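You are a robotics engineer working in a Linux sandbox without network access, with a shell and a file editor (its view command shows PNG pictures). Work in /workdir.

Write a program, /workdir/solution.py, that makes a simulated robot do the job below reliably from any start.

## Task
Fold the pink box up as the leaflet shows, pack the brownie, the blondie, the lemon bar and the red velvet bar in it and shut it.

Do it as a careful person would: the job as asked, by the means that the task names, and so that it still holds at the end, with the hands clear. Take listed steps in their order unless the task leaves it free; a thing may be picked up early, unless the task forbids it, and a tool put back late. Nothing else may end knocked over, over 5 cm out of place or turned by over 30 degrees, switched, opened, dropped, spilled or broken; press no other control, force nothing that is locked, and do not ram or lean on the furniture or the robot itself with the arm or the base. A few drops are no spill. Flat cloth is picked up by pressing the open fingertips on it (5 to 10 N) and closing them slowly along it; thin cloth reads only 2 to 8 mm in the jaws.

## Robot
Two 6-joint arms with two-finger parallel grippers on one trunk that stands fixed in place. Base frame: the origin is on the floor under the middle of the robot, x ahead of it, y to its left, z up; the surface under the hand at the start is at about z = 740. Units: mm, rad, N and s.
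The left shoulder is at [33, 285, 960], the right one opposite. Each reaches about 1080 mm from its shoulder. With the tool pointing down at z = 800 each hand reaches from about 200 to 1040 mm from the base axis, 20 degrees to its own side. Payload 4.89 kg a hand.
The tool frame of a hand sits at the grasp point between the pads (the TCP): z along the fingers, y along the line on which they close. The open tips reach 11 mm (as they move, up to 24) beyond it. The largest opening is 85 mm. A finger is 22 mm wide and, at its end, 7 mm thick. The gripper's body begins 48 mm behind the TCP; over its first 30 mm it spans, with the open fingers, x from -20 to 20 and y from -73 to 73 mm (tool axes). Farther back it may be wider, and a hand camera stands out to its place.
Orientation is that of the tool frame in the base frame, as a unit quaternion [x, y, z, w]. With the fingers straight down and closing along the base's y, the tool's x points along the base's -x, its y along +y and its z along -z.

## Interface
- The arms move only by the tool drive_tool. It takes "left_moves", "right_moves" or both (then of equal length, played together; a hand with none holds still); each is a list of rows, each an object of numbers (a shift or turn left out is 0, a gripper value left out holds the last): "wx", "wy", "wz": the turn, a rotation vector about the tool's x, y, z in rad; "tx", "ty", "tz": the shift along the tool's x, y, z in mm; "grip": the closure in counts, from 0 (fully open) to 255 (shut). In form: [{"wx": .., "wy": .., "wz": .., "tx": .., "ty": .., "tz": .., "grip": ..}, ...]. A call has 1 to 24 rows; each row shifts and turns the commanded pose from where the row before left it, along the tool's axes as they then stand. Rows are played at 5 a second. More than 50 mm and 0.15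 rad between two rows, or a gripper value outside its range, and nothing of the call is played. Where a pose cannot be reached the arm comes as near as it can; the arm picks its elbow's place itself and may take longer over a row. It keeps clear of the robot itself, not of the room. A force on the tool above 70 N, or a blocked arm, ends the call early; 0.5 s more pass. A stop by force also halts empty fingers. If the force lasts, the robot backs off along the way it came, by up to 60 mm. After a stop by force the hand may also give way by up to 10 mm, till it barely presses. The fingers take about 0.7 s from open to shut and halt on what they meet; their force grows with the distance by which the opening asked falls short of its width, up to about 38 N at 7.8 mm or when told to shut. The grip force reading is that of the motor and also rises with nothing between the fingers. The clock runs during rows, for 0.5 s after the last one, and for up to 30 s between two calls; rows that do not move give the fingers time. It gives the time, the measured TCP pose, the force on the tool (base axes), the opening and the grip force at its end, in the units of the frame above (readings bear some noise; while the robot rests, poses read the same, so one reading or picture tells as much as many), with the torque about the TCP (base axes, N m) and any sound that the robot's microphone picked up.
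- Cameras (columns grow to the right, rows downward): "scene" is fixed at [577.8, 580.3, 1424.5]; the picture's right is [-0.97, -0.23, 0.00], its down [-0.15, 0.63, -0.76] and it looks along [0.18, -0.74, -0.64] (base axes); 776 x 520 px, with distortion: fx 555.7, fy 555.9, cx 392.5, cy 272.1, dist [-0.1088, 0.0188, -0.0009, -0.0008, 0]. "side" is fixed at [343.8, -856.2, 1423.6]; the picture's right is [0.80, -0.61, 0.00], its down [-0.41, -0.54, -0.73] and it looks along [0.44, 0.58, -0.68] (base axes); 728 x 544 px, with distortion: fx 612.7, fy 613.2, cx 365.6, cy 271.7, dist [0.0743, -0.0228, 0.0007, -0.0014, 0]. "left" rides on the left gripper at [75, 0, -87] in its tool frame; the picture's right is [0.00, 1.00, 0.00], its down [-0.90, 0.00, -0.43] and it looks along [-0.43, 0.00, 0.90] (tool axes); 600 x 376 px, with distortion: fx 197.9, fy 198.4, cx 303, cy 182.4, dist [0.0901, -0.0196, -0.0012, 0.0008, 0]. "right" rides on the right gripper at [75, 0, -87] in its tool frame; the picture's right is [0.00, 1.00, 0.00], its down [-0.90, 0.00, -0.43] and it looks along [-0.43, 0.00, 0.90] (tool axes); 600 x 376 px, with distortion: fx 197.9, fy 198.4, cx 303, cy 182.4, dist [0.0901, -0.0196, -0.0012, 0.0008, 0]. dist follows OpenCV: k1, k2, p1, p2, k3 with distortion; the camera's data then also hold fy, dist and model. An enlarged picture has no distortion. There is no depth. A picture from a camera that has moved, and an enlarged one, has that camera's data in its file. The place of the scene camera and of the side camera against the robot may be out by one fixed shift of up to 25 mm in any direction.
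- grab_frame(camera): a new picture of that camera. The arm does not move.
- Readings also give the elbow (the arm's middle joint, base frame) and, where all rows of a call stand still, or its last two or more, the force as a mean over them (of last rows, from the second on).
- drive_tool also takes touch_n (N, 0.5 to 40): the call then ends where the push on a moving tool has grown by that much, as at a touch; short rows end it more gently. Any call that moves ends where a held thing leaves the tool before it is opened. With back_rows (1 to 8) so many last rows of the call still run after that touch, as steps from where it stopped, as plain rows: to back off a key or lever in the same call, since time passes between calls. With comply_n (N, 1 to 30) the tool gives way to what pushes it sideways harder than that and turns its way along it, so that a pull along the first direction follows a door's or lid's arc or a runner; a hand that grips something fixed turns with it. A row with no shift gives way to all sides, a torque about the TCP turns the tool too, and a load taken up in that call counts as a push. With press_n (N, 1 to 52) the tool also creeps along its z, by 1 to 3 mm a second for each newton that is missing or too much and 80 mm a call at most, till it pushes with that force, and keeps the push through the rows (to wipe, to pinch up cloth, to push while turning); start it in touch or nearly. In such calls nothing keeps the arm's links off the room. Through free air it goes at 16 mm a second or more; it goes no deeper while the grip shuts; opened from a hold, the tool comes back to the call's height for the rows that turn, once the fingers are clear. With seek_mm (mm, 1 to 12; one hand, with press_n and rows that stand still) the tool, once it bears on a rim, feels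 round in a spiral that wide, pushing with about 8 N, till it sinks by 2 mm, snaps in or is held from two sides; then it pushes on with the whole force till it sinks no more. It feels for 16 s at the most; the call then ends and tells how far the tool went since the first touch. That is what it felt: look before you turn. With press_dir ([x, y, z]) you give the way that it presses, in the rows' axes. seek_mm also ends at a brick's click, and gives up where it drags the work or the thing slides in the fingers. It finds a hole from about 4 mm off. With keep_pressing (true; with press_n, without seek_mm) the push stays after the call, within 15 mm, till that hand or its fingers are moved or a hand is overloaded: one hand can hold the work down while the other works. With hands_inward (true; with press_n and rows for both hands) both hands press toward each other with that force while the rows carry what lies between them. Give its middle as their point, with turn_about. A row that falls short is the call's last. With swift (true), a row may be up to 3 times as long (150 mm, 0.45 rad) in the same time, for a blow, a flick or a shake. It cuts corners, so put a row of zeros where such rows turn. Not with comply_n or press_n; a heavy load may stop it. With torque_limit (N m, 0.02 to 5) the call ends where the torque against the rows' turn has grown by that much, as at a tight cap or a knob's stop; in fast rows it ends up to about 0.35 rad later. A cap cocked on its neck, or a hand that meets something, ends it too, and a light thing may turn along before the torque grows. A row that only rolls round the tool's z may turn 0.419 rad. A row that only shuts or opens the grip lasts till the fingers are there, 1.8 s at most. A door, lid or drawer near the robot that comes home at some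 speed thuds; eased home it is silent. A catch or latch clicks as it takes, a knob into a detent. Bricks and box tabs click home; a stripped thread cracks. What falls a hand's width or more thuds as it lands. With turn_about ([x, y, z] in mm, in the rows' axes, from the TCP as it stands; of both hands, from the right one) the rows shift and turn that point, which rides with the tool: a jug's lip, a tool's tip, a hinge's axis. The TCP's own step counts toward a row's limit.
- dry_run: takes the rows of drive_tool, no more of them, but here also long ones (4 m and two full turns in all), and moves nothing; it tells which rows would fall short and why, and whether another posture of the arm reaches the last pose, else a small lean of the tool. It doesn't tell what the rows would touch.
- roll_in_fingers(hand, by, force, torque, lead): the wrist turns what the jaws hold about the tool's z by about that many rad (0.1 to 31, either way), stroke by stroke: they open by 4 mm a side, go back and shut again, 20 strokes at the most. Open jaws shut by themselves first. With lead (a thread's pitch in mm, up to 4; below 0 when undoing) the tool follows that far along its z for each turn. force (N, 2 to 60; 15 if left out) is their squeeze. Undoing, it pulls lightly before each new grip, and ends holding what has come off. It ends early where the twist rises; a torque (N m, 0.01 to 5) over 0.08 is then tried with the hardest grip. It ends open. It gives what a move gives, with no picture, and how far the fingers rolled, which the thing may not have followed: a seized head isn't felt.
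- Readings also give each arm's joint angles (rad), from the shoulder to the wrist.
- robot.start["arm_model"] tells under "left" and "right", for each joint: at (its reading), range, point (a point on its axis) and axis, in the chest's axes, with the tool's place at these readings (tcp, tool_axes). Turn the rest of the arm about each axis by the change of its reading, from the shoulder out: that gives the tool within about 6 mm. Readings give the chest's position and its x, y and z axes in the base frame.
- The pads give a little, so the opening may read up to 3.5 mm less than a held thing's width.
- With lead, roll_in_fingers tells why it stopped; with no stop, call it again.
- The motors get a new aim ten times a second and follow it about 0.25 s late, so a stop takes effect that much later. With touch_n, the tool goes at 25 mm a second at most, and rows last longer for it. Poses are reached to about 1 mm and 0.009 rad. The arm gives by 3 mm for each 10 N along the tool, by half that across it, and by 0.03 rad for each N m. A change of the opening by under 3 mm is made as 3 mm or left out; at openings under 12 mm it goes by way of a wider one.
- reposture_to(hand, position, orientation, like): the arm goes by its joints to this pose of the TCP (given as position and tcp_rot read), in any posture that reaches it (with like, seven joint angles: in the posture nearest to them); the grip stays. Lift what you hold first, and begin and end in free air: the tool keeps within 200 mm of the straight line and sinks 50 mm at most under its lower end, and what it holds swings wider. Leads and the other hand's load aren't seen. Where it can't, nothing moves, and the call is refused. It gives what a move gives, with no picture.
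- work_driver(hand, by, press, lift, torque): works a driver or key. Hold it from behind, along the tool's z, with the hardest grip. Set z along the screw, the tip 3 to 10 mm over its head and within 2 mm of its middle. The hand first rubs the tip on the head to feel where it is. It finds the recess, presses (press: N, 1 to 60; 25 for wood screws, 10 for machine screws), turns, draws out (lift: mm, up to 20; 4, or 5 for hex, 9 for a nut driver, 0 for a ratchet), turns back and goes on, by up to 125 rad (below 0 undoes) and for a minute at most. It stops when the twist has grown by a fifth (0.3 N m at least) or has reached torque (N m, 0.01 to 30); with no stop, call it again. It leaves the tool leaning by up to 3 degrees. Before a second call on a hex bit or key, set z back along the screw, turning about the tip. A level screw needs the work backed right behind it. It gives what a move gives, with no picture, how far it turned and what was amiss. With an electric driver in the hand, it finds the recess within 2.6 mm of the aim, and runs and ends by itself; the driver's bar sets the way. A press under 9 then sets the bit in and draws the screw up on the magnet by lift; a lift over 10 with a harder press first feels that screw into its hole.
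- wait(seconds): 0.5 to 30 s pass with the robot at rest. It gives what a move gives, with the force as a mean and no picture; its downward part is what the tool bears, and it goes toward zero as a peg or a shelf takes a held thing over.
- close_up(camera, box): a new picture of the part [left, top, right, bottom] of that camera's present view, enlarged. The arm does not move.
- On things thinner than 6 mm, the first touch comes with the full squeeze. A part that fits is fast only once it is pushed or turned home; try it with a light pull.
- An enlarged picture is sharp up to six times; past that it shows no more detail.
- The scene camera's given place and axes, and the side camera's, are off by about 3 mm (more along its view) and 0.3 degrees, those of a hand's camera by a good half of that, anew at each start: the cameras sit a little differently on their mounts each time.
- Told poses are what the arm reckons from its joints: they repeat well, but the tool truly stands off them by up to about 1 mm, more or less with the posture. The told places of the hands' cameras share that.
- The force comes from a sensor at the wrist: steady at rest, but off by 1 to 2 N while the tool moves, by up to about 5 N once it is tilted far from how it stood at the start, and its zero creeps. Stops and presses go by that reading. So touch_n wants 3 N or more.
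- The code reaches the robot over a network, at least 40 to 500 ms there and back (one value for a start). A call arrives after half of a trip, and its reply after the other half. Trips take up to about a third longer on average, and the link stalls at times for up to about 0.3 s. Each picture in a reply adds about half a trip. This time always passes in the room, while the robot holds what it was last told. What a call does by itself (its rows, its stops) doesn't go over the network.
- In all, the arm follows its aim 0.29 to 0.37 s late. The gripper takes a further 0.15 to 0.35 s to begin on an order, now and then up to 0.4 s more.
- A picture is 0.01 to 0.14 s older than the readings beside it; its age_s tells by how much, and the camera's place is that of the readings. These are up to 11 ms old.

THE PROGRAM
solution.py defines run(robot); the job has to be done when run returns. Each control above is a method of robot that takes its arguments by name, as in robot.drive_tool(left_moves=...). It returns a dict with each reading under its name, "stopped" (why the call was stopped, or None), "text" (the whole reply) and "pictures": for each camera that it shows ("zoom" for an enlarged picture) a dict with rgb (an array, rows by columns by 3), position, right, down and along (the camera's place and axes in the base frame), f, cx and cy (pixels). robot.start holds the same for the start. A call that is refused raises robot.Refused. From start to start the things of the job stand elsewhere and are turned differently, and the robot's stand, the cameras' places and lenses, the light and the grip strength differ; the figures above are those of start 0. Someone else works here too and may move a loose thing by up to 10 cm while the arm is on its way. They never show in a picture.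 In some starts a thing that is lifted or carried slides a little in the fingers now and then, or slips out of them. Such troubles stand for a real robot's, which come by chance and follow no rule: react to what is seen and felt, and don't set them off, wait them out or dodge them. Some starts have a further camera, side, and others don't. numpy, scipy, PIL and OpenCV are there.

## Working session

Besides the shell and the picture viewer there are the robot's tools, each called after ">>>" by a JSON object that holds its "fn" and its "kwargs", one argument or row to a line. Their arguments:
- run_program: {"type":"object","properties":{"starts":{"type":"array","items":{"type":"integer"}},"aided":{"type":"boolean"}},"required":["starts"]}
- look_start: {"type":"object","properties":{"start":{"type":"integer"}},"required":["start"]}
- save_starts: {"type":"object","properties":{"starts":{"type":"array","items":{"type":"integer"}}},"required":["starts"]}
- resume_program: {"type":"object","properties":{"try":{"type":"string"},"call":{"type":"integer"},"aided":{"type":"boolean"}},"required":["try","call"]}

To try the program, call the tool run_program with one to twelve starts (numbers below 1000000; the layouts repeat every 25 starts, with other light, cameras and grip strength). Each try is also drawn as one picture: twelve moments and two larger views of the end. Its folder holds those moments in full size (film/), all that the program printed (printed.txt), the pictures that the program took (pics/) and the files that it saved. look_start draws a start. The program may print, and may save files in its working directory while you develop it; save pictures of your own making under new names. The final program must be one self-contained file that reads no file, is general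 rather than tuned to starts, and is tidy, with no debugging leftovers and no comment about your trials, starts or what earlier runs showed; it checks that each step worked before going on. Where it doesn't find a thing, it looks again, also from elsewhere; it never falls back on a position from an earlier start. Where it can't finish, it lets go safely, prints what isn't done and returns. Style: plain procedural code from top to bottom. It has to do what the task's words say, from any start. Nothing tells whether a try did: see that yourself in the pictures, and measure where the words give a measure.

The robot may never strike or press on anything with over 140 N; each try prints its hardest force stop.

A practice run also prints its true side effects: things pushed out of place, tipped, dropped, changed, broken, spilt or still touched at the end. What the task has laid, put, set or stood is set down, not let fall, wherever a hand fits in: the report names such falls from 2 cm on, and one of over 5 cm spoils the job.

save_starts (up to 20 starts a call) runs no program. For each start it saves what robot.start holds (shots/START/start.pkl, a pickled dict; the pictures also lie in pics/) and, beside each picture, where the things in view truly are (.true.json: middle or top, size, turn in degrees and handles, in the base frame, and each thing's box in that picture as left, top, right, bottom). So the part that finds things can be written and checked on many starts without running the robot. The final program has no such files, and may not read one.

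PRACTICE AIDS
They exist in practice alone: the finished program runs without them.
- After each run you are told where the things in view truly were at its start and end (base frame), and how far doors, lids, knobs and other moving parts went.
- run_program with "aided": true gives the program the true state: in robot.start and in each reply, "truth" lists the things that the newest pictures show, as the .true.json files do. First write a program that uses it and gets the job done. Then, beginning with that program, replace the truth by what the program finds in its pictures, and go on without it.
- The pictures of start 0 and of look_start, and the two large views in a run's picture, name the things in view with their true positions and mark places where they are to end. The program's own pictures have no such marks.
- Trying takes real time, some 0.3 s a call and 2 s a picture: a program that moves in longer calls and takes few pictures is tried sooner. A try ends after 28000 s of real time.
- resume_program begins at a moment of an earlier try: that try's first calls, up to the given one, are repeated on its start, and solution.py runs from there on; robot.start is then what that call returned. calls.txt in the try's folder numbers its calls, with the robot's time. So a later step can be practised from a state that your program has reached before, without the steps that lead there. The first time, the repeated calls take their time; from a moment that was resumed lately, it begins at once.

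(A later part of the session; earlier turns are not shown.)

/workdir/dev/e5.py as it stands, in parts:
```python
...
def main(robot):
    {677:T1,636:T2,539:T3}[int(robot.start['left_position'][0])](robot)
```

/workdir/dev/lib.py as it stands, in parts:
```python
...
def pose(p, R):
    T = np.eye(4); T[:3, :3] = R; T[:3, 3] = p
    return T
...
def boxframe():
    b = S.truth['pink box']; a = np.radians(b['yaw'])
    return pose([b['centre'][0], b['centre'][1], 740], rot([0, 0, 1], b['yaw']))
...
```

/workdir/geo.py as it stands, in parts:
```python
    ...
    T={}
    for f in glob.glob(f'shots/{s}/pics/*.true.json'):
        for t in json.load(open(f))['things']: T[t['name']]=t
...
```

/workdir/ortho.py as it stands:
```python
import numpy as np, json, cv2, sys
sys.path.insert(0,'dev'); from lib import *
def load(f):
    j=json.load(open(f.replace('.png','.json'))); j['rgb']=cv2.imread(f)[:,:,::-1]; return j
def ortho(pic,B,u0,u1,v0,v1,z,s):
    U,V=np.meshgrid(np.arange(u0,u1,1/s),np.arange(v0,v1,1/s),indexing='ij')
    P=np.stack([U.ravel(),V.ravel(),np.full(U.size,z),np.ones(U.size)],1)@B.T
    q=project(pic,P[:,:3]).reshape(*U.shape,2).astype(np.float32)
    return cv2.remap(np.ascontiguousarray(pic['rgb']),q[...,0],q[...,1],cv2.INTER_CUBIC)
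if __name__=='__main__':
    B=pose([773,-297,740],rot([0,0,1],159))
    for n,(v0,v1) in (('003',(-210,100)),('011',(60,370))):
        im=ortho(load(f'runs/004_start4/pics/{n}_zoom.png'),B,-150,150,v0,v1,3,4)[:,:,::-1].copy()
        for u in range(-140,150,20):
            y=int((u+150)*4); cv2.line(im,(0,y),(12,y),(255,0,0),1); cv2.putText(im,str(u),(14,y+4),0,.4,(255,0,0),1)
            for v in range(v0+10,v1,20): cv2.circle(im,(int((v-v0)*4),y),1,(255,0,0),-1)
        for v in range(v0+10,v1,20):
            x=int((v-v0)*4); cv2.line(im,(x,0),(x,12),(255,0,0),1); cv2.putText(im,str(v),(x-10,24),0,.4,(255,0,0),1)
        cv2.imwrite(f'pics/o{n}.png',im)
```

View /workdir/start0/pics/000_scene.png

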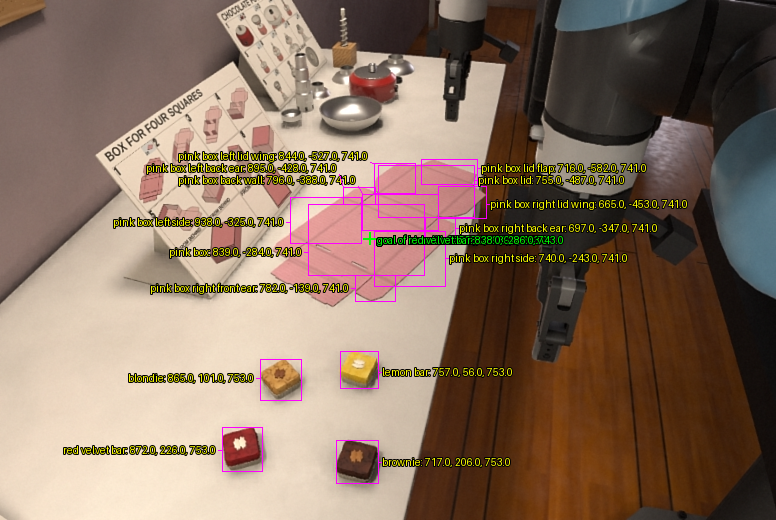

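```bash
cd /workdir && ls runs/002_start0/pics runs/004_start4/pics | grep png; cat runs/015_start31/printed.txt; cat runs/015_start31/calls.txt | cut -c1-200 | head -20
```

```text
000_left.png
000_right.png
000_scene.png
000_side.png
001_zoom.png
002_zoom.png
003_zoom.png
004_zoom.png
005_zoom.png
006_zoom.png
007_zoom.png
008_zoom.png
000_left.png
000_right.png
000_scene.png
000_side.png
002_right.png
003_zoom.png
004_zoom.png
005_zoom.png
006_zoom.png
008_zoom.png
010_right.png
011_zoom.png
012_zoom.png
013_zoom.png
015_zoom.png
016_zoom.png
019_zoom.png
021_zoom.png
[-10.8  -0.3   5. ] [-52.    0.2  29.7] {'left side': 139.8, 'left back ear': -9.2, 'left front ear': -9.2}
155 [-14.8  -1.    6.2] [-46.6   0.3  27.1] {'left side': 146.9, 'left back ear': -27.8, 'left front ear': -27.9}
165 [-10.2   2.    8.7] [-43.1   0.3  21. ] {'left side': 157.2, 'left back ear': -63.8, 'left front ear': -63.9}
172 [-8.4  3.1 14.3] [-41.3   0.2  17.7] {'left side': 160.7, 'left back ear': -76.9, 'left front ear': -76.9}
back {'left side': 89.1, 'left back ear': -37.4, 'left front ear': -37.4}
ear 90 [-0.6  1.8  0.2] {'left back ear': 93.7, 'left side': 92.0, 'left front ear': -37.4}
  back {'left back ear': 47.2, 'left side': 88.9, 'left front ear': -37.4}
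ear 130 [0.4 0.8 0.5] {'left back ear': 133.7, 'left side': 88.6, 'left front ear': -37.4}
  back {'left back ear': 69.6, 'left side': 84.9, 'left front ear': -37.4}
ear 160 [ 1.4 -0.1 -0.7] {'left back ear': 158.6, 'left side': 82.4, 'left front ear': -37.4}
  back {'left back ear': 83.5, 'left side': 82.4, 'left front ear': -37.4}
1 4.1 s drive_tool
2 6.7 s drive_tool
3 7.8 s drive_tool
4 10.7 s drive_tool
5 14.6 s drive_tool
6 14.8 s close_up
7 16.2 s drive_tool
8 16.3 s close_up
9 17.7 s drive_tool
10 17.9 s close_up
11 19.3 s drive_tool
12 19.4 s close_up
13 21.0 s drive_tool
14 21.1 s close_up
15 22.7 s drive_tool
16 24.8 s drive_tool
17 28.1 s drive_tool
18 28.3 s close_up
19 29.9 s drive_tool
20 30.0 s close_up
```

View /workdir/pics/o003.png

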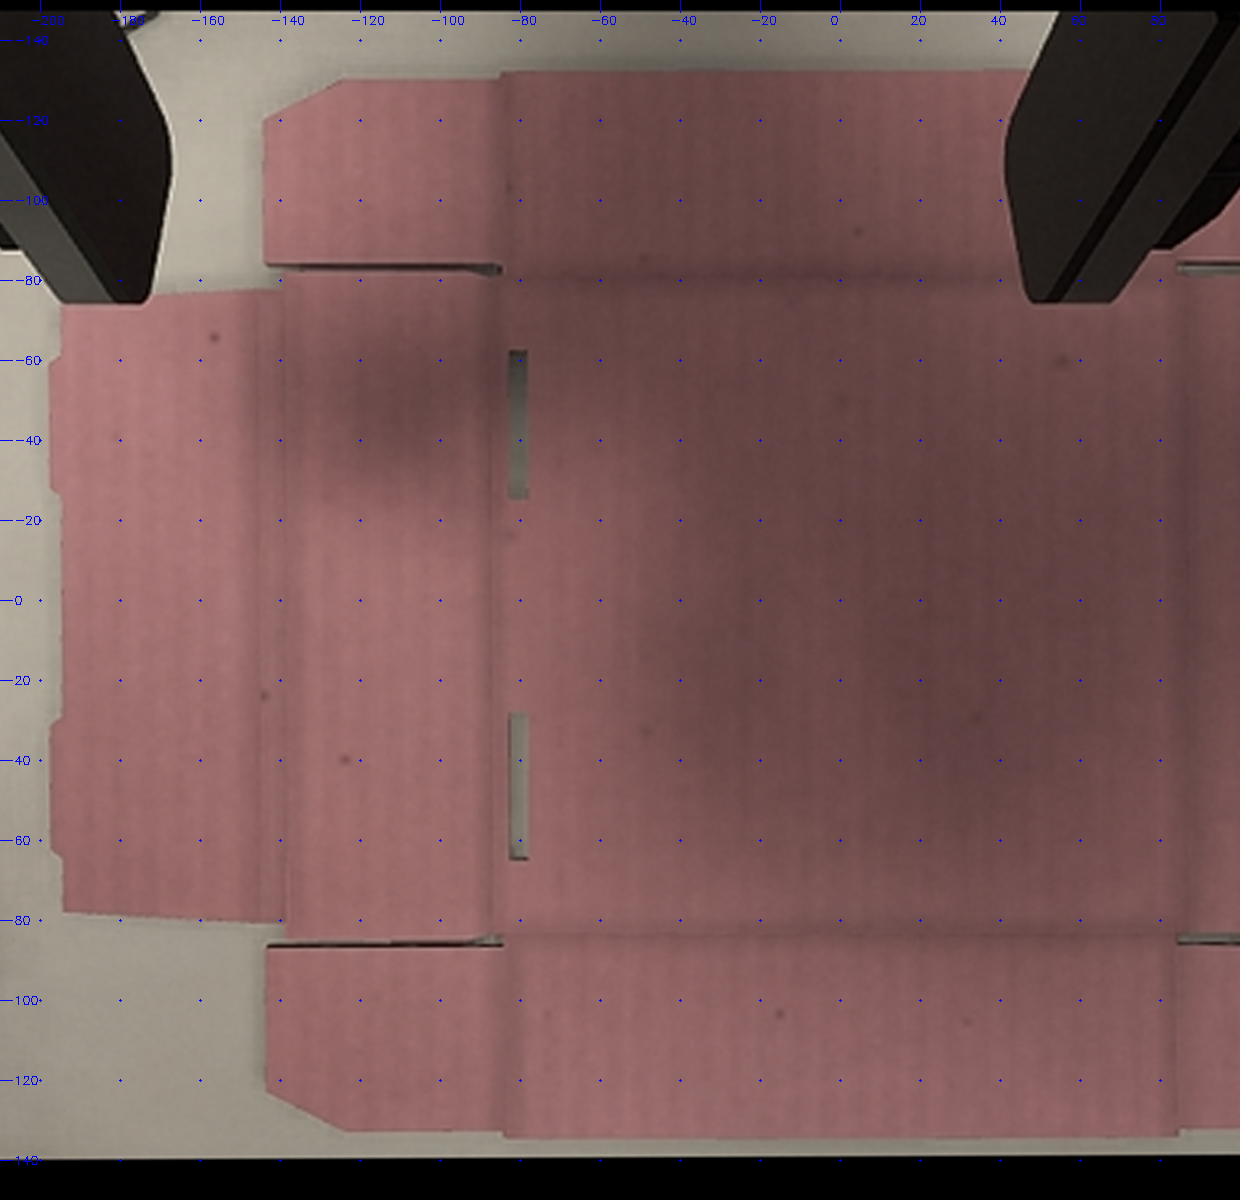

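```bash
cd /workdir && python3 -c "
import cv2,numpy as np
ims=[cv2.resize(cv2.imread(f'runs/002_start0/pics/00{i}_zoom.png'),(500,350)) for i in range(1,9)]
cv2.imwrite('pics/m.png',np.vstack([np.hstack(ims[:4]),np.hstack(ims[4:])]))
"
```

```text
(no output)
```

View /workdir/pics/m.png

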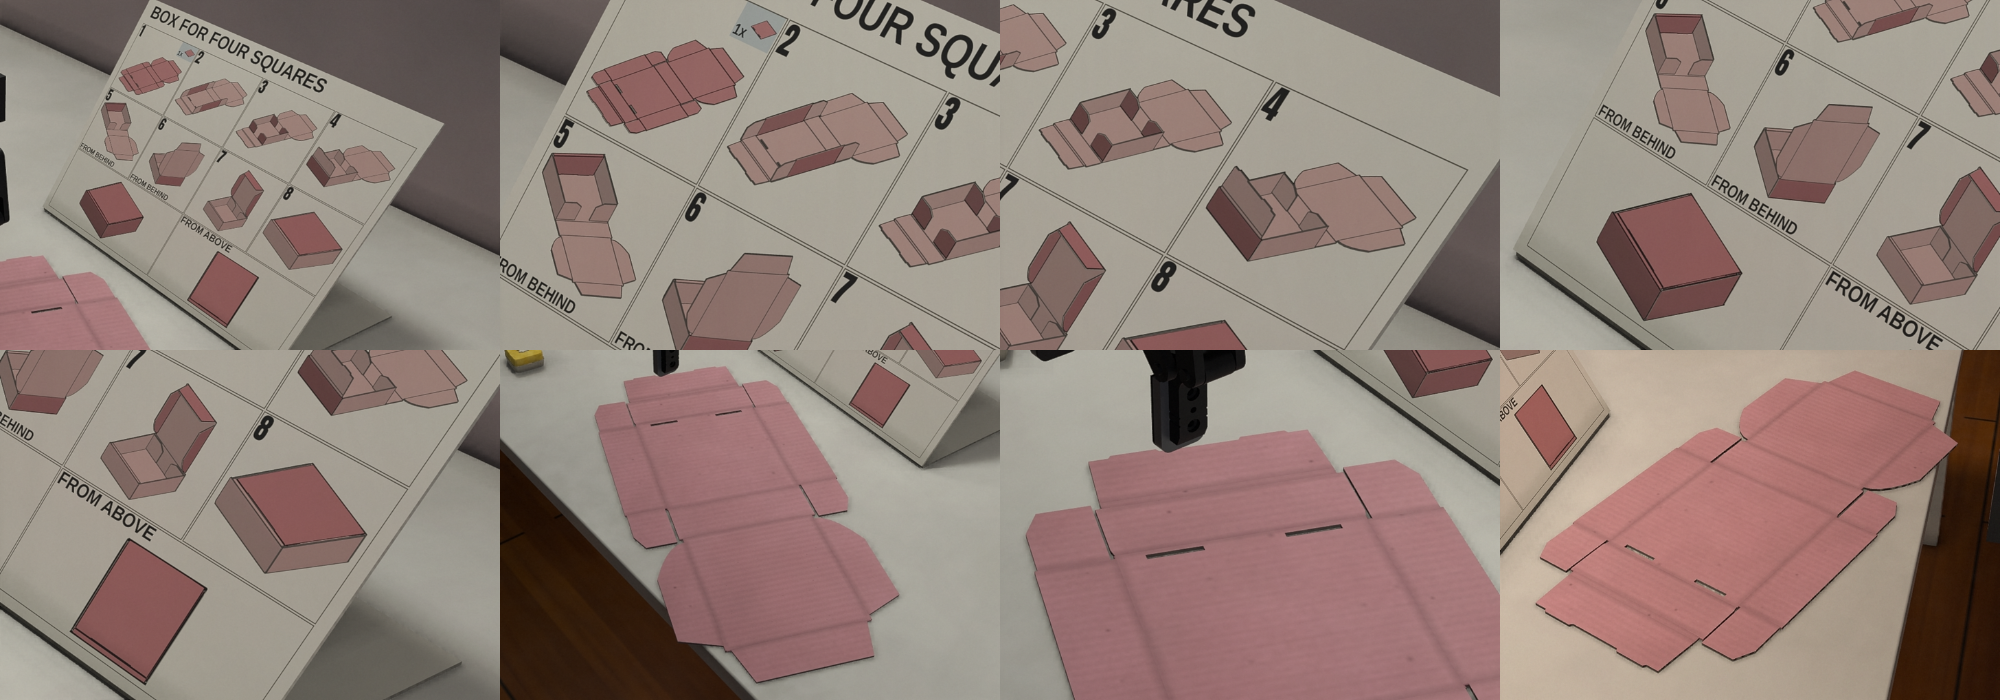

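```bash
cd /workdir && cat runs/015_start56/printed.txt; cat runs/014_start*/printed.txt | cut -c1-220 | head -70; nproc; free -g | head -2
```

```text
0 z0 2.5000000000000497 [0.  2.1 9.8] [-1.1 -3.8  7.3] 85.8
  <6>  {} [736, -74, 741] 175.0  LF[ 0.4  0.  -0.5] RF[-0.3 -0.4 -0.6]
255 z0 2.700239948411138 [ 3.9  0.2 10.8] [ 0.1 -4.8  9.4] 0.0
  <12>  {} [736, -89, 742] 176.0  LF[ 0.9 -0.1 -1. ] RF[-0.2 -0.9  0. ]
0 z0 2.6001793497570027 [ 4.4  0.  24.7] [  1.5 -10.2  22.4] 87.0
  stopped: stopped in row 2 (right hand): the held thing left the tool; the commanded pose is now the measured one
  <18>  {'right lid wing': 0.9} [735, -101, 742] 176.0  LF[ 0.5  0.8 -0.3] RF[-0.1 -0.8 -0.3]
[20]  t=33 L err[ 0.8  0.5 24.8] F[-6.8  2.7 41.1] w0.0 R err[-0.1  0.  -0.7] F[ 0.3  0.7 -0.3] w0.0
[ 0.8 11.6  3.2] {'lid flap': 33.8, 'right lid wing': 0.9}
[-0.4  3.9  2.6] {'lid flap': 98.9, 'right lid wing': 0.9}
back {'lid flap': 49.0, 'right lid wing': 0.9}
flat [ 0.6 -3.1  4.4] {'right lid wing': 0.9}
back {'lid flap': 18.5, 'right lid wing': 0.9}
[2]  t=6 L err[ 1.2 -0.1  0.4] F[ 0.2 -0.1  0.3] w0.0 R err[-0.1  0.2 24.5] F[-13.9  -3.3  49.3] w0.0
[  2.8 -13.5   3.1] [  -0.9 -186.2   27.5] {'wall top': 15.6, 'inner wall': 16.2}
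  back {'wall top': 1.3}
[ 0.  -3.8  0.9] [   0.2 -165.1   32.2] {'inner wall': 51.4, 'wall top': 14.7}
  back {'inner wall': 22.8, 'wall top': 3.7}
-185 8 [-0.5 -6.2  3.4] {'inner wall': 36.0, 'wall top': 5.9}
-175 25 [-1.8 -2.4  0.6] {'inner wall': 41.3, 'wall top': 10.5, 'front wall': 6.8}
-160 45 [ 0.4 -2.1 -1.8] {'inner wall': 42.6, 'wall top': 11.9, 'front wall': 20.1}
-130 60 [ 1.1 -5.   2.7] {'inner wall': 51.6, 'wall top': 15.5, 'front wall': 38.6}
-100 70 [-1.3 -2.9  2.7] {'inner wall': 51.3, 'wall top': 14.6, 'front wall': 65.3}
-80 70 [-1.3 -1.5  3.5] {'inner wall': 49.2, 'wall top': 13.7, 'front wall': 82.1}
  back {'inner wall': 26.8, 'wall top': 4.3, 'front wall': 39.4}
[(60, 65.1, 0.2), (100, 52.5, 0.0), (120, 45.1, 0.1), (130, 41.1, 0.1), (140, 38.5, 0.1), (160, 31.1, 0.0), (200, 18.5, 0.1), (240, 4.8, 0.0)]
brownie 45 120 (45.5, 0.9) 45.1 0.7 [-0.3 -0.1 -0.9] [864.0, 247.0, 782.0]
blondie 43.5 124 (42.5, 1.2) 42.5 1.0 [-0.7  0.5 -0.9] [919.0, 83.0, 782.0]
lemon bar 42 128 (42.9, 0.8) 42.9 1.5 [-1.  -0.5 -1.6] [739.0, 205.0, 782.0]
  stopped: stopped in row 3 (left hand): the held thing left the tool; the commanded pose is now the measured one
red velvet bar 40 134 (40.7, 13.8) 40.3 0.1 [-0.7 -0.1 -0.9] [673.0, 280.0, 753.0]
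[-11.3  -0.4   0.7] [-124.9   -0.1   28.4] {'left side': 33.0}
  back {'left side': 11.8}
[-6.1  1.1  3.1] [-106.3   -0.1   34. ] {'left side': 62.9}
  back {'left side': 30.4}
90 [-6.2 -1.3 -0.6] [-80.5  -0.1  28.8] {'left side': 95.7}
  back [ 0.4  0.6 -0.7] {'left side': 49.9}
105 [-4.9  0.4 -1.5] [-71.    0.6  33.9] {'left side': 111.4}
  back [ 0.3  0.6 -0.4] {'left side': 59.1}
120 [-4.8  0.5  0.5] [-61.6   0.5  31. ] {'left side': 127.2}
  back [-0.4  0.6 -0.3] {'left side': 68.7}
140 [-10.1   0.7   3.3] [-54.5   0.9  27.1] {'left side': 139.8, 'left back ear': -10.6, 'left front ear': -10.6}
  back [-0.   0.4  0. ] {'left side': 77.4}
170 [-18.5   1.8  17.7] [-50.9   0.6  20.3] {'left side': 156.7, 'left back ear': -60.7, 'left front ear': -60.7}
  back [ 0.1  0.3 -0.5] {'left side': 87.5, 'left front ear': -35.1, 'left back ear': -35.1}
  <33> wait {'left side': 87.5, 'left front ear': -35.1, 'left back ear': -35.1} [738, -63, 741] 175.0  LF[ 7.1  1.4 49.1] RF[ 0.4  0.4 -0.4]
2
               total        used        free      shared  buff/cache   available
Mem:               3           0           3           0           0           3
```

```bash
cd /workdir && cat > lay.py <<'E'
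import json,glob,numpy as np,cv2
from ortho import *
out=[]
for s in range(15):
    T={}
    for f in glob.glob(f'shots/{s}/pics/*.true.json'):
        for t in json.load(open(f))['things']: T[t['name']]=t
    b=T['pink box']; B=pose([*b['centre'][:2],740],rot([0,0,1],b['yaw']))
    im=np.full((330,500,3),255,np.uint8)
    def px(p): return (int(250-(p[1]+150)/2.4),int(300-(p[0]-520)/2.4))
    half=[(78,-194),(82,-143),(121,-143),(133,-123),(133,123),(121,141),(82,141),(104,160),(121,190),(121,277),(77,298),(61,344)]
    P=np.array([px((B@[u,v,0,1])) for u,v in half+[(-u,v) for u,v in half[::-1]]])
    cv2.fillPoly(im,[P],(180,150,230)); cv2.line(im,px((600,500)),px((600,-800)),(0,0,0)); cv2.line(im,px((520,0)),px((1200,0)),(200,200,200))
    for n,t in T.items():
        if 'pink' in n or 'centre' not in t or 'size' not in t: continue
        c=t['centre']; w=t['size']; R=rot([0,0,1],t.get('yaw',0))
        Q=np.array([px(np.array(c)+R@[a*w[0]/2,bb*w[1]/2,0]) for a,bb in((1,1),(1,-1),(-1,-1),(-1,1))])
        cv2.fillPoly(im,[Q],(0,120,255) if n in('brownie','blondie','lemon bar','red velvet bar') else (120,120,120))
    cv2.putText(im,f"{s} {b['centre'][:2]} {b['yaw']}",(5,15),0,.5,(0,0,0)); cv2.rectangle(im,(0,0),(499,329),(0,0,0)); out.append(im)
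out.append(out[0]*0)
cv2.imwrite('pics/lay.png',np.vstack([np.hstack(out[i:i+4]) for i in range(0,16,4)]))
E
python3 lay.py
```

```text
(no output)
```

View /workdir/pics/lay.png

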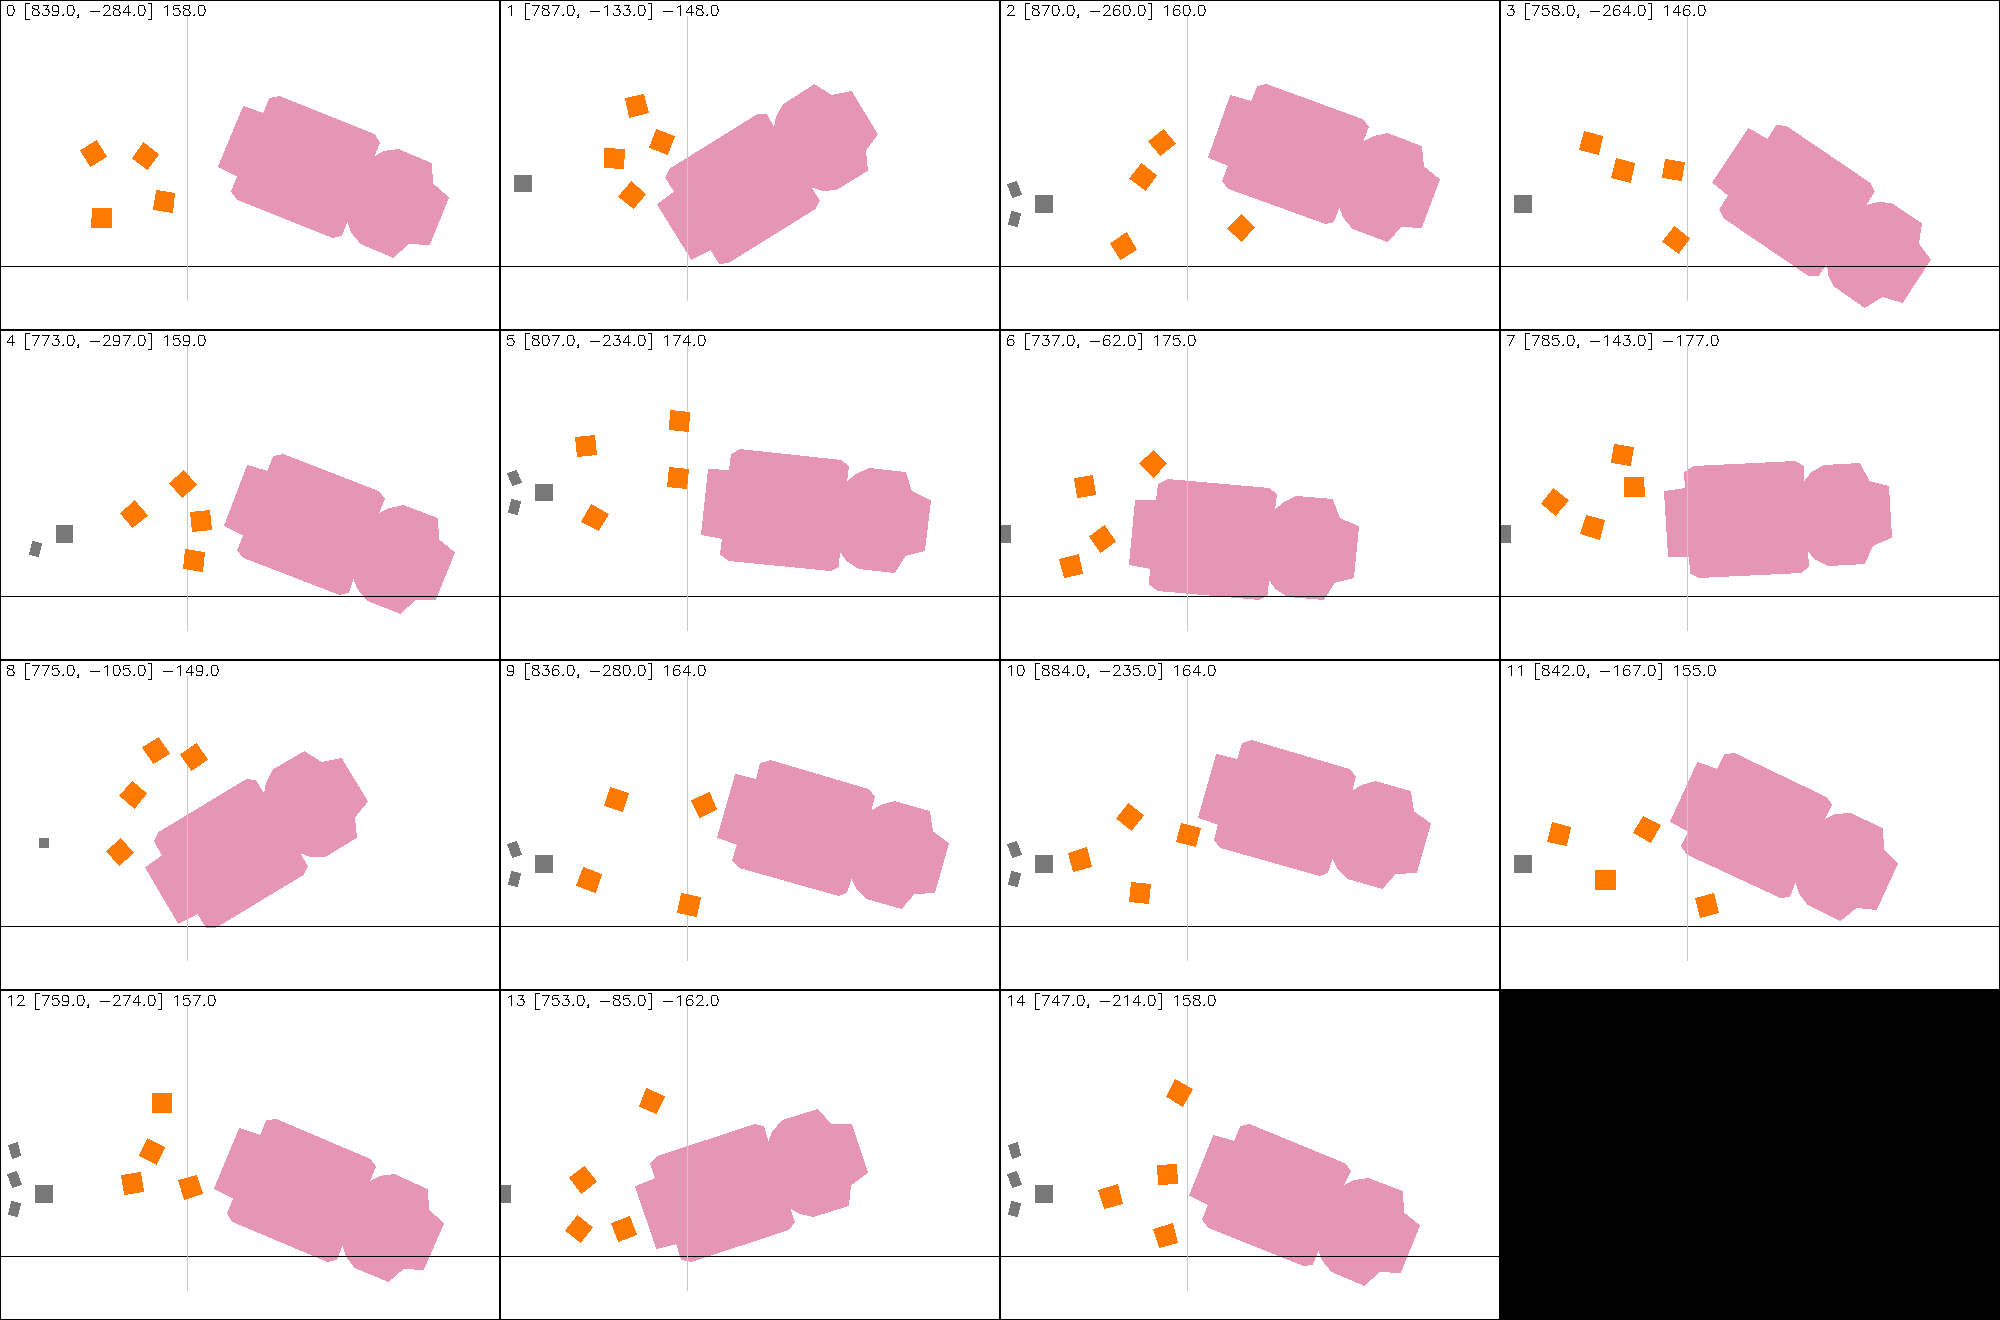

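```bash
cd /workdir && cat > lay2.py <<'E'
import json,glob,numpy as np,cv2
from ortho import *
out=[]
for s in range(15):
    B=pose([0,0,740],rot([0,0,1],180))
    cam='side' if glob.glob(f'shots/{s}/pics/000_side.png') and 0 else 'scene'
    im=ortho(load(f'shots/{s}/pics/000_{cam}.png'),B,-1250,-450,-500,800,0,1/2.6)[:,:,::-1].copy()
    for x in range(500,1250,100): cv2.line(im,(0,int((1250-x)/2.6)),(500,int((1250-x)/2.6)),(0,255,0) if x==600 else (255,100,0),1)
    for y in (0,-400): cv2.line(im,(int((500-y)/2.6),0),(int((500-y)/2.6),400),(255,100,0),1)
    cv2.putText(im,f"{s}",(5,15),0,.6,(0,255,255),2); out.append(im)
out.append(out[0]*0)
cv2.imwrite('pics/lay.png',np.vstack([np.hstack(out[i:i+4]) for i in range(0,16,4)]))
E
python3 lay2.py
```

```text
(no output)
```

View /workdir/pics/lay.png

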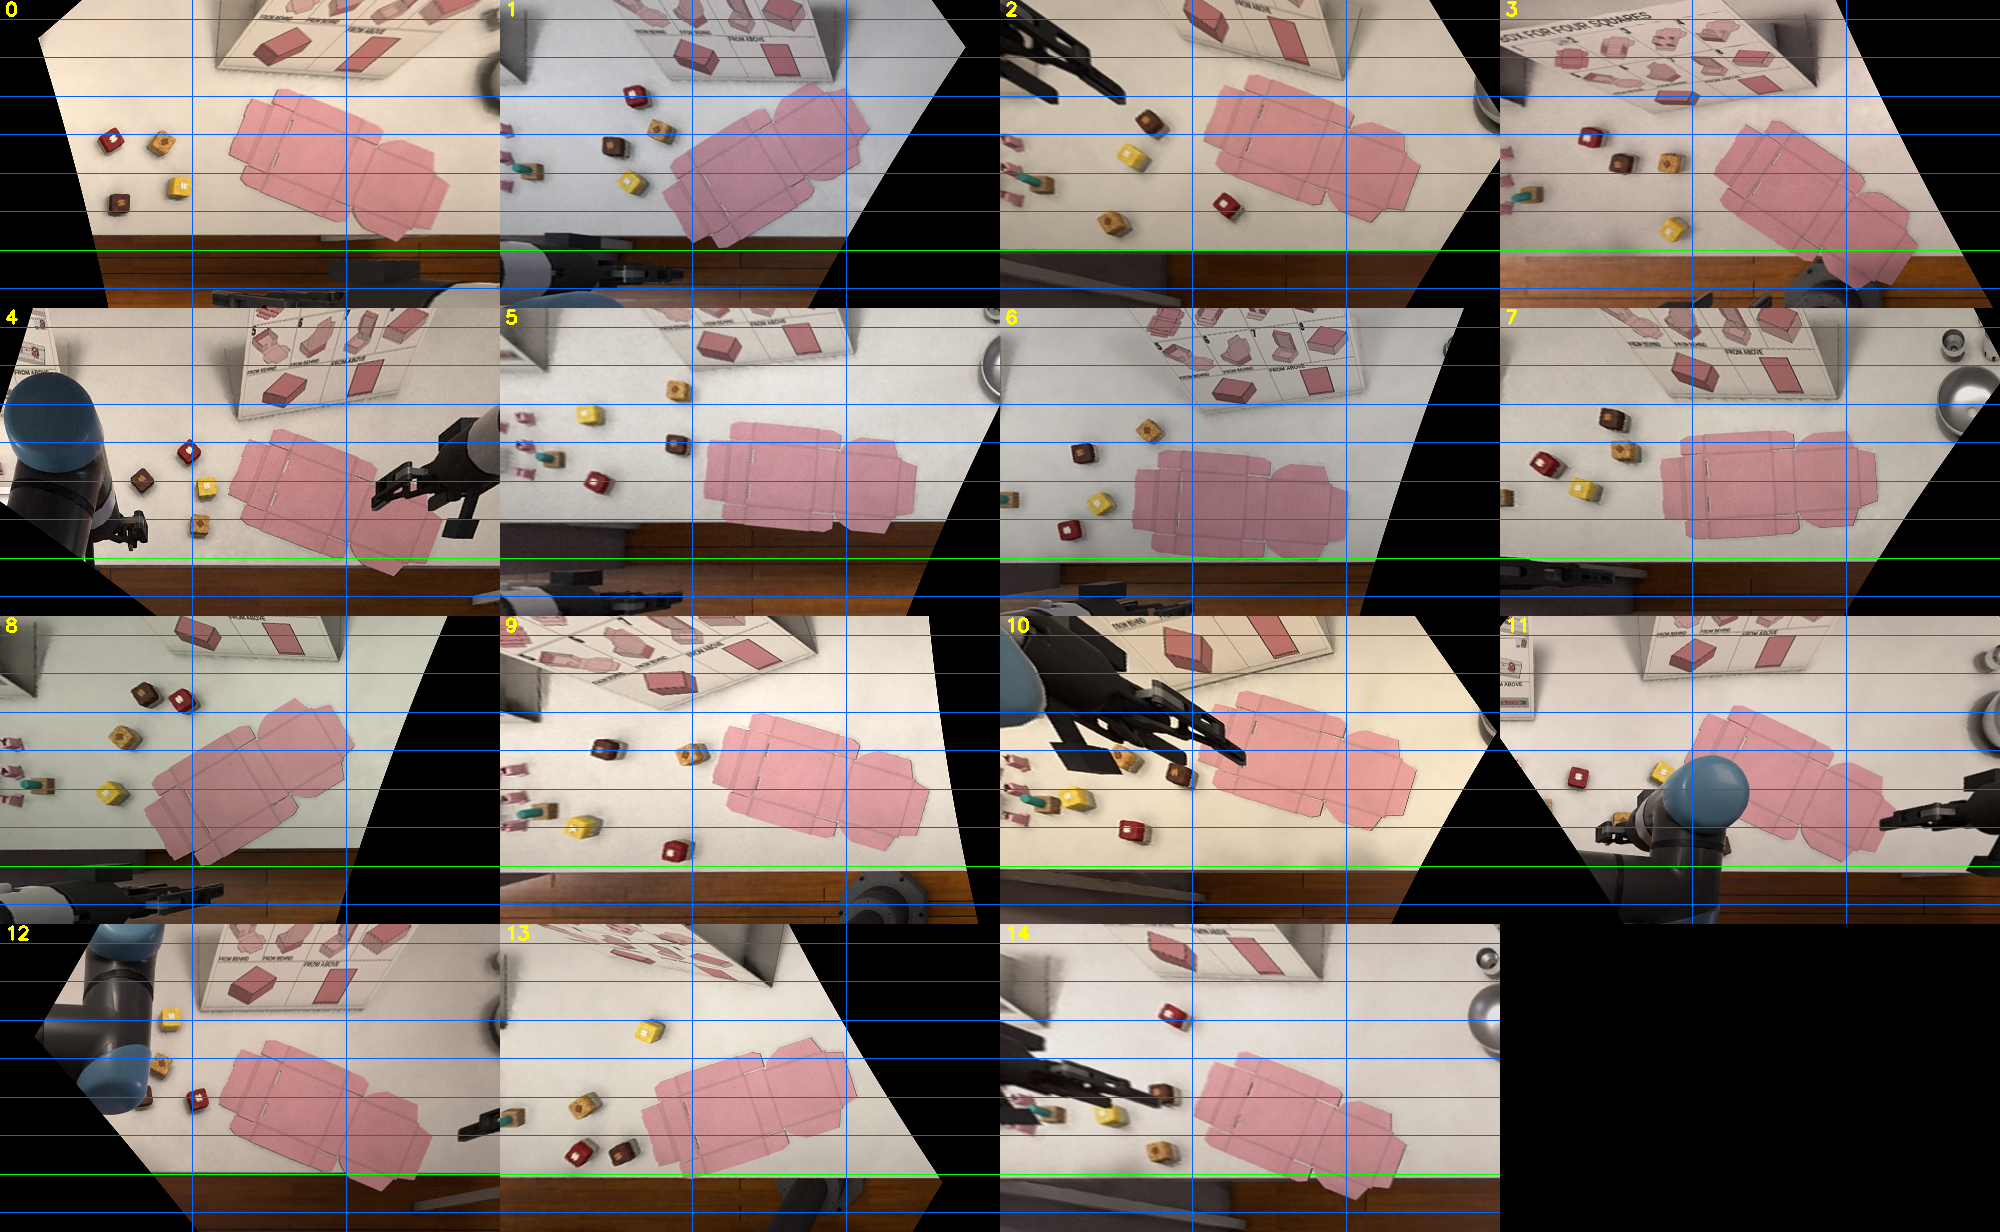

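>>> {"fn": "save_starts", "kwargs": {
  "starts": [106,131,156,181]
}}

```text
shots/106: start.pkl, pics/000_scene.true.json, pics/000_right.true.json, pics/000_left.true.json, pics/000_side.true.json
shots/131: start.pkl, pics/000_scene.true.json, pics/000_right.true.json, pics/000_left.true.json, pics/000_side.true.json
shots/156: start.pkl, pics/000_scene.true.json, pics/000_right.true.json, pics/000_left.true.json, pics/000_side.true.json
shots/181: start.pkl, pics/000_scene.true.json, pics/000_right.true.json, pics/000_left.true.json, pics/000_side.true.json
```

```bash
cd /workdir
cat > dev/lib.py <<'E'
import numpy as np, pickle, cv2, time
from scipy.spatial.transform import Rotation as Rot
np.set_printoptions(precision=1, suppress=True, linewidth=200)
HANDS = ('left', 'right')
class S: pass
RESUME = None
def sind(a): return np.sin(np.radians(a))
def cosd(a): return np.cos(np.radians(a))
def unit(v):
    v = np.asarray(v, float); return v / np.linalg.norm(v)
def rz(a): return Rot.from_euler('z', a, degrees=True).as_matrix()
def pose(p, R):
    T = np.eye(4); T[:3, :3] = R; T[:3, 3] = p
    return T
def rot(axis, deg): return Rot.from_rotvec(unit(axis) * np.radians(deg)).as_matrix()
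def orient(q):
    return Rot.from_rotvec(np.radians([q[5], -q[4], 0])).as_matrix() @ rz(q[3]) @ np.diag([1., -1, -1])
def tcp(q):
    R = orient(q); return pose(q[:3] - 24 * R[:, 2], R)
def measured(h):
    return pose(S.r[h + '_position'], Rot.from_quat(S.r[h + '_tcp_rot']).as_matrix())
def params(T, near=180):
    z = T[:3, 2]; a = np.degrees(np.arccos(np.clip(-z[2], -1, 1))); l = z[:2] / max(np.hypot(*z[:2]), 1e-9) * a
    x = Rot.from_rotvec(np.radians([l[1], -l[0], 0])).inv().apply(T[:3, 0])
    psi = np.degrees(np.arctan2(x[1], x[0]))
    return np.array([*(T[:3, 3] + 24 * z), near + (psi - near + 180) % 360 - 180, *l])
def P(u, v, z, turn=0, lean=(0, 0), off=(0, 0, 0), B=None):
    """shut tip (+off, tool axes) at box point"""
    B = S.B if B is None else B
    R = rz(B[2]); q = np.array([*(R @ [u, v, z] + [B[0], B[1], 740]), B[2] + turn, *(R[:2, :2] @ lean)])
    q[:3] -= orient(q) @ off
    return q
def up(q, dz): return q + [0, 0, dz, 0, 0, 0]
def atz(q, z): q = q.copy(); q[2] = 740 + z; return q
def force(h): return np.array(S.r[h + '_ft_force'])
def bf(h): return rz(S.B[2]).T @ force(h)
def btip(h, off=(0, 0, 0)):
    T = measured(h); return rz(S.B[2]).T @ (T[:3, 3] + T[:3, :3] @ (np.array(off) + [0, 0, 24]) - [S.B[0], S.B[1], 740])
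def init(robot):
    S.robot = robot; S.r = robot.start; S.truth = {}
    S.cmd = {h: measured(h) for h in HANDS}
    S.q = {h: params(S.cmd[h]) for h in HANDS}
    S.n = 0; S.key = int(robot.start['left_position'][0])
    S.cams = {}; S.log = {}
    if RESUME:
        for k, v in pickle.loads(bytes.fromhex(RESUME)).items(): setattr(S, k, v)
    note(robot.start)
def checkpoint():
    S.log[S.n] = pickle.dumps({k: v for k, v in vars(S).items() if k not in ('robot', 'r', 'log', 'cams') and not k.startswith('__')}).hex()
def run(robot):
    init(robot)
    try: main(robot)
    finally: pickle.dump(S.log, open('state.pkl', 'wb'))
def note(r):
    for t in r.get('truth') or []: S.truth[t['name']] = t
def extra(r):
    return [l for l in r['text'].split('\n') if not l.startswith(('left_', 'right_', 'chest', 'time')) and 'joints allow' not in l]
def call(name, **kw):
    t0 = time.time(); r = getattr(S.robot, name)(**kw); S.n += 1
    open('real.txt', 'a').write(f'{S.n} {name} {time.time()-t0:.1f} {r.get("time")} {extra(r)}\n')
    if 'left_position' in r: S.r = r
    if name == 'drive_tool':
        for l in extra(r):
            if any(w in l.lower() for w in ('click', 'thud', 'sound', 'heard', 'crack')): print(f'  [{S.n}] SOUND', l[:150])
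    note(r)
    return r
def gap(A, B):
    return np.linalg.norm(A[:3, 3] - B[:3, 3]), Rot.from_matrix(A[:3, :3].T @ B[:3, :3]).magnitude()
def row(A, B, g=None):
    D = np.linalg.inv(A) @ B
    w = Rot.from_matrix(D[:3, :3]).as_rotvec()
    r = dict(zip(('wx', 'wy', 'wz', 'tx', 'ty', 'tz'), map(float, (*w, *D[:3, 3]))))
    if g is not None: r['grip'] = float(g)
    return r
def rebase(h):
    S.cmd[h] = measured(h); S.q[h] = params(S.cmd[h], S.q[h][3])
def go(left=None, right=None, step=42, turn=8, grip=None, hold=0, **opt):
    paths = {h: (p if isinstance(p, list) else [p]) for h, p in (('left', left), ('right', right)) if p is not None}
    grip = grip or {}
    for h in grip:
        if h not in paths: paths[h] = [S.q[h]]
    N = max(len(p) for p in paths.values())
    seq = {h: [S.q[h]] for h in paths}
    for i in range(N):
        n = 1
        for h, p in paths.items():
            d = p[min(i, len(p) - 1)] - seq[h][-1]; a = np.linalg.norm(d[3:])
            n = max(n, int(np.ceil(np.linalg.norm(d[:3]) / step - 1e-6)), int(np.ceil(a / turn - 1e-6)))
        for h, p in paths.items():
            A = seq[h][-1]
            seq[h] += [A + (p[min(i, len(p) - 1)] - A) * (k + 1) / n for k in range(n)]
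    for h in seq: seq[h] += [seq[h][-1]] * hold
    M = len(next(iter(seq.values()))) - 1
    for a in range(0, M, 24):
        b = min(a + 24, M); kw = {}
        for h, s in seq.items():
            T = [S.cmd[h]] + [tcp(q) for q in s[a + 1:b + 1]]
            kw[h + '_moves'] = [row(T[k], T[k + 1], grip.get(h)) for k in range(b - a)]
        r = call('drive_tool', **kw, **opt)
        for h in seq: S.q[h] = seq[h][b]; S.cmd[h] = tcp(S.q[h])
        short = [l for l in r['text'].split('\n') if 'short' in l or 'out of reach' in l or 'clear' in l]
        if short: print(f'  [{S.n}] SHORT', [s[:230] for s in short])
        if r['stopped'] or short or 'press_n' in opt or 'comply_n' in opt:
            for h in (HANDS if r['stopped'] else seq): rebase(h)
        checkpoint()
        if r['stopped']:
            if 'touch_n' not in opt: print(f'  [{S.n}] stopped:', r['stopped'][:145])
            return r
    return r
def via(h, q, z=90):
    """waypoints: up, across, (not down)"""
    a = S.q[h]
    return [atz(a, max(z, a[2] - 740)), atz(q, max(z, q[2] - 740))]
def boxframe():
    b = S.truth['pink box']
    return np.array([b['centre'][0], b['centre'][1], b['yaw'] % 360])
def project(pic, P):
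    d = np.atleast_2d(P) - np.array(pic['position'])
    z = d @ np.array(pic['along']); x = d @ np.array(pic['right']) / z; y = d @ np.array(pic['down']) / z
    if pic.get('dist') is not None:
        k1, k2, p1, p2, k3 = pic['dist']; r2 = x * x + y * y; k = 1 + k1 * r2 + k2 * r2 ** 2 + k3 * r2 ** 3
        x, y = x * k + 2 * p1 * x * y + p2 * (r2 + 2 * x * x), y * k + p1 * (r2 + 2 * y * y) + 2 * p2 * x * y
    return np.column_stack([pic['f'] * x + pic['cx'], pic.get('fy', pic['f']) * y + pic['cy']])
def zoom_at(cam, Pt, half):
    if cam not in S.cams:
        S.cams[cam] = (S.robot.start.get('pictures') or {}).get(cam) or call('grab_frame', camera=cam)['pictures'][cam]
    pic = dict(S.cams[cam])
    if cam in HANDS:
        T = measured(cam); R = T[:3, :3]
        pic.update(position=T[:3, 3] + R @ [75, 0, -87], right=R @ [0, 1, 0], down=R @ [-.903, 0, -.43], along=R @ [-.43, 0, .903])
    H, W = pic['rgb'].shape[:2]
    c = project(pic, Pt)[0]
    k = pic['f'] * half / np.linalg.norm(np.array(Pt) - pic['position'])
    box = [max(0, c[0] - k * W / H), max(0, c[1] - k), min(W, c[0] + k * W / H), min(H, c[1] + k)]
    return call('close_up', camera=cam, box=[int(v) for v in box])
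SHORTN = {'left side': 'far', 'right side': 'near', 'left back ear': 'eFB', 'left front ear': 'eFF', 'right back ear': 'eNB', 'right front ear': 'eNF', 'front wall': 'h1', 'wall top': 'h2', 'inner wall': 'h3', 'back wall': 'back', 'lid': 'lid', 'left lid wing': 'wF', 'right lid wing': 'wN', 'lid flap': 'flap'}
def snap(tag='', cam='scene', half=150, at=(0, 0, 20)):
    r = zoom_at(cam, P(*at)[:3], half); checkpoint()
    a = {SHORTN.get(t['name'][9:], t['name']): t['now'] for t in r.get('truth', []) if 'now' in t and 'pink' in t['name'] and abs(t['now']) > 0.5}
    b = S.truth['pink box']
    print(f"<{S.n}> {tag} t{S.r['time']:.0f}", ' '.join(f'{k}={v:.0f}' for k, v in sorted(a.items())), [int(c) for c in b['centre']], b['yaw'], b['tilt'] or '', *[f"{h[0].upper()}F{np.round(bf(h)).astype(int)}" for h in HANDS])
    return a
def tipz(w): return np.sqrt(57.5 ** 2 - (w / 2 - 5.7) ** 2) - 33.2
def cnt(w): return round(float(np.interp(w, [0, 4.8, 18.5, 31.1, 45.1, 52.5, 65.1, 85.2], [255, 240, 200, 160, 120, 100, 60, 0])))
E
sed -i 's/from lib import \*/from lib import */' ortho.py
python3 - <<'E'
import pickle
for s in (6,31,56,81,106,131,156,181):
    try:
        d=pickle.load(open(f'/workdir/shots/{s}/start.pkl','rb')); print(s,d['left_position'],d['right_position'],list(d['pictures']),d['pictures']['scene']['position'])
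    except Exception as e: print(s,e)
E
```

```text
6 [677.0, 365.4, 990.1] [537.1, -161.2, 1060.9] ['scene', 'right', 'left', 'side'] [ 646.2 -579.3 1642.5]
31 [636.5, 380.4, 1069.8] [533.7, -169.5, 1003.4] ['scene', 'right', 'left', 'side'] [ 459.7 -556.9 1618. ]
56 [539.6, 245.8, 1013.2] [657.5, -260.4, 1066.7] ['scene', 'right', 'left', 'side'] [ 712.3 -799.8 1409.9]
81 [616.1, 415.4, 1040.6] [616.4, -129.6, 1016.4] ['scene', 'right', 'left', 'side'] [ 658.1 -603.9 1628.1]
106 [563.7, 331.1, 1046.2] [548.1, -116.0, 1057.7] ['scene', 'right', 'left', 'side'] [ 654.8 -734.4 1492.9]
131 [659.7, 344.0, 1067.4] [527.5, -191.3, 972.9] ['scene', 'right', 'left', 'side'] [ 602.7 -648.4 1576.5]
156 [685.7, 329.4, 1054.7] [599.9, -146.3, 1079.9] ['scene', 'right', 'left', 'side'] [ 605.4 -683.8 1542.1]
181 [657.0, 318.5, 1010.7] [581.9, -145.5, 982.9] ['scene', 'right', 'left', 'side'] [ 248.6  410.7 1533.7]
```

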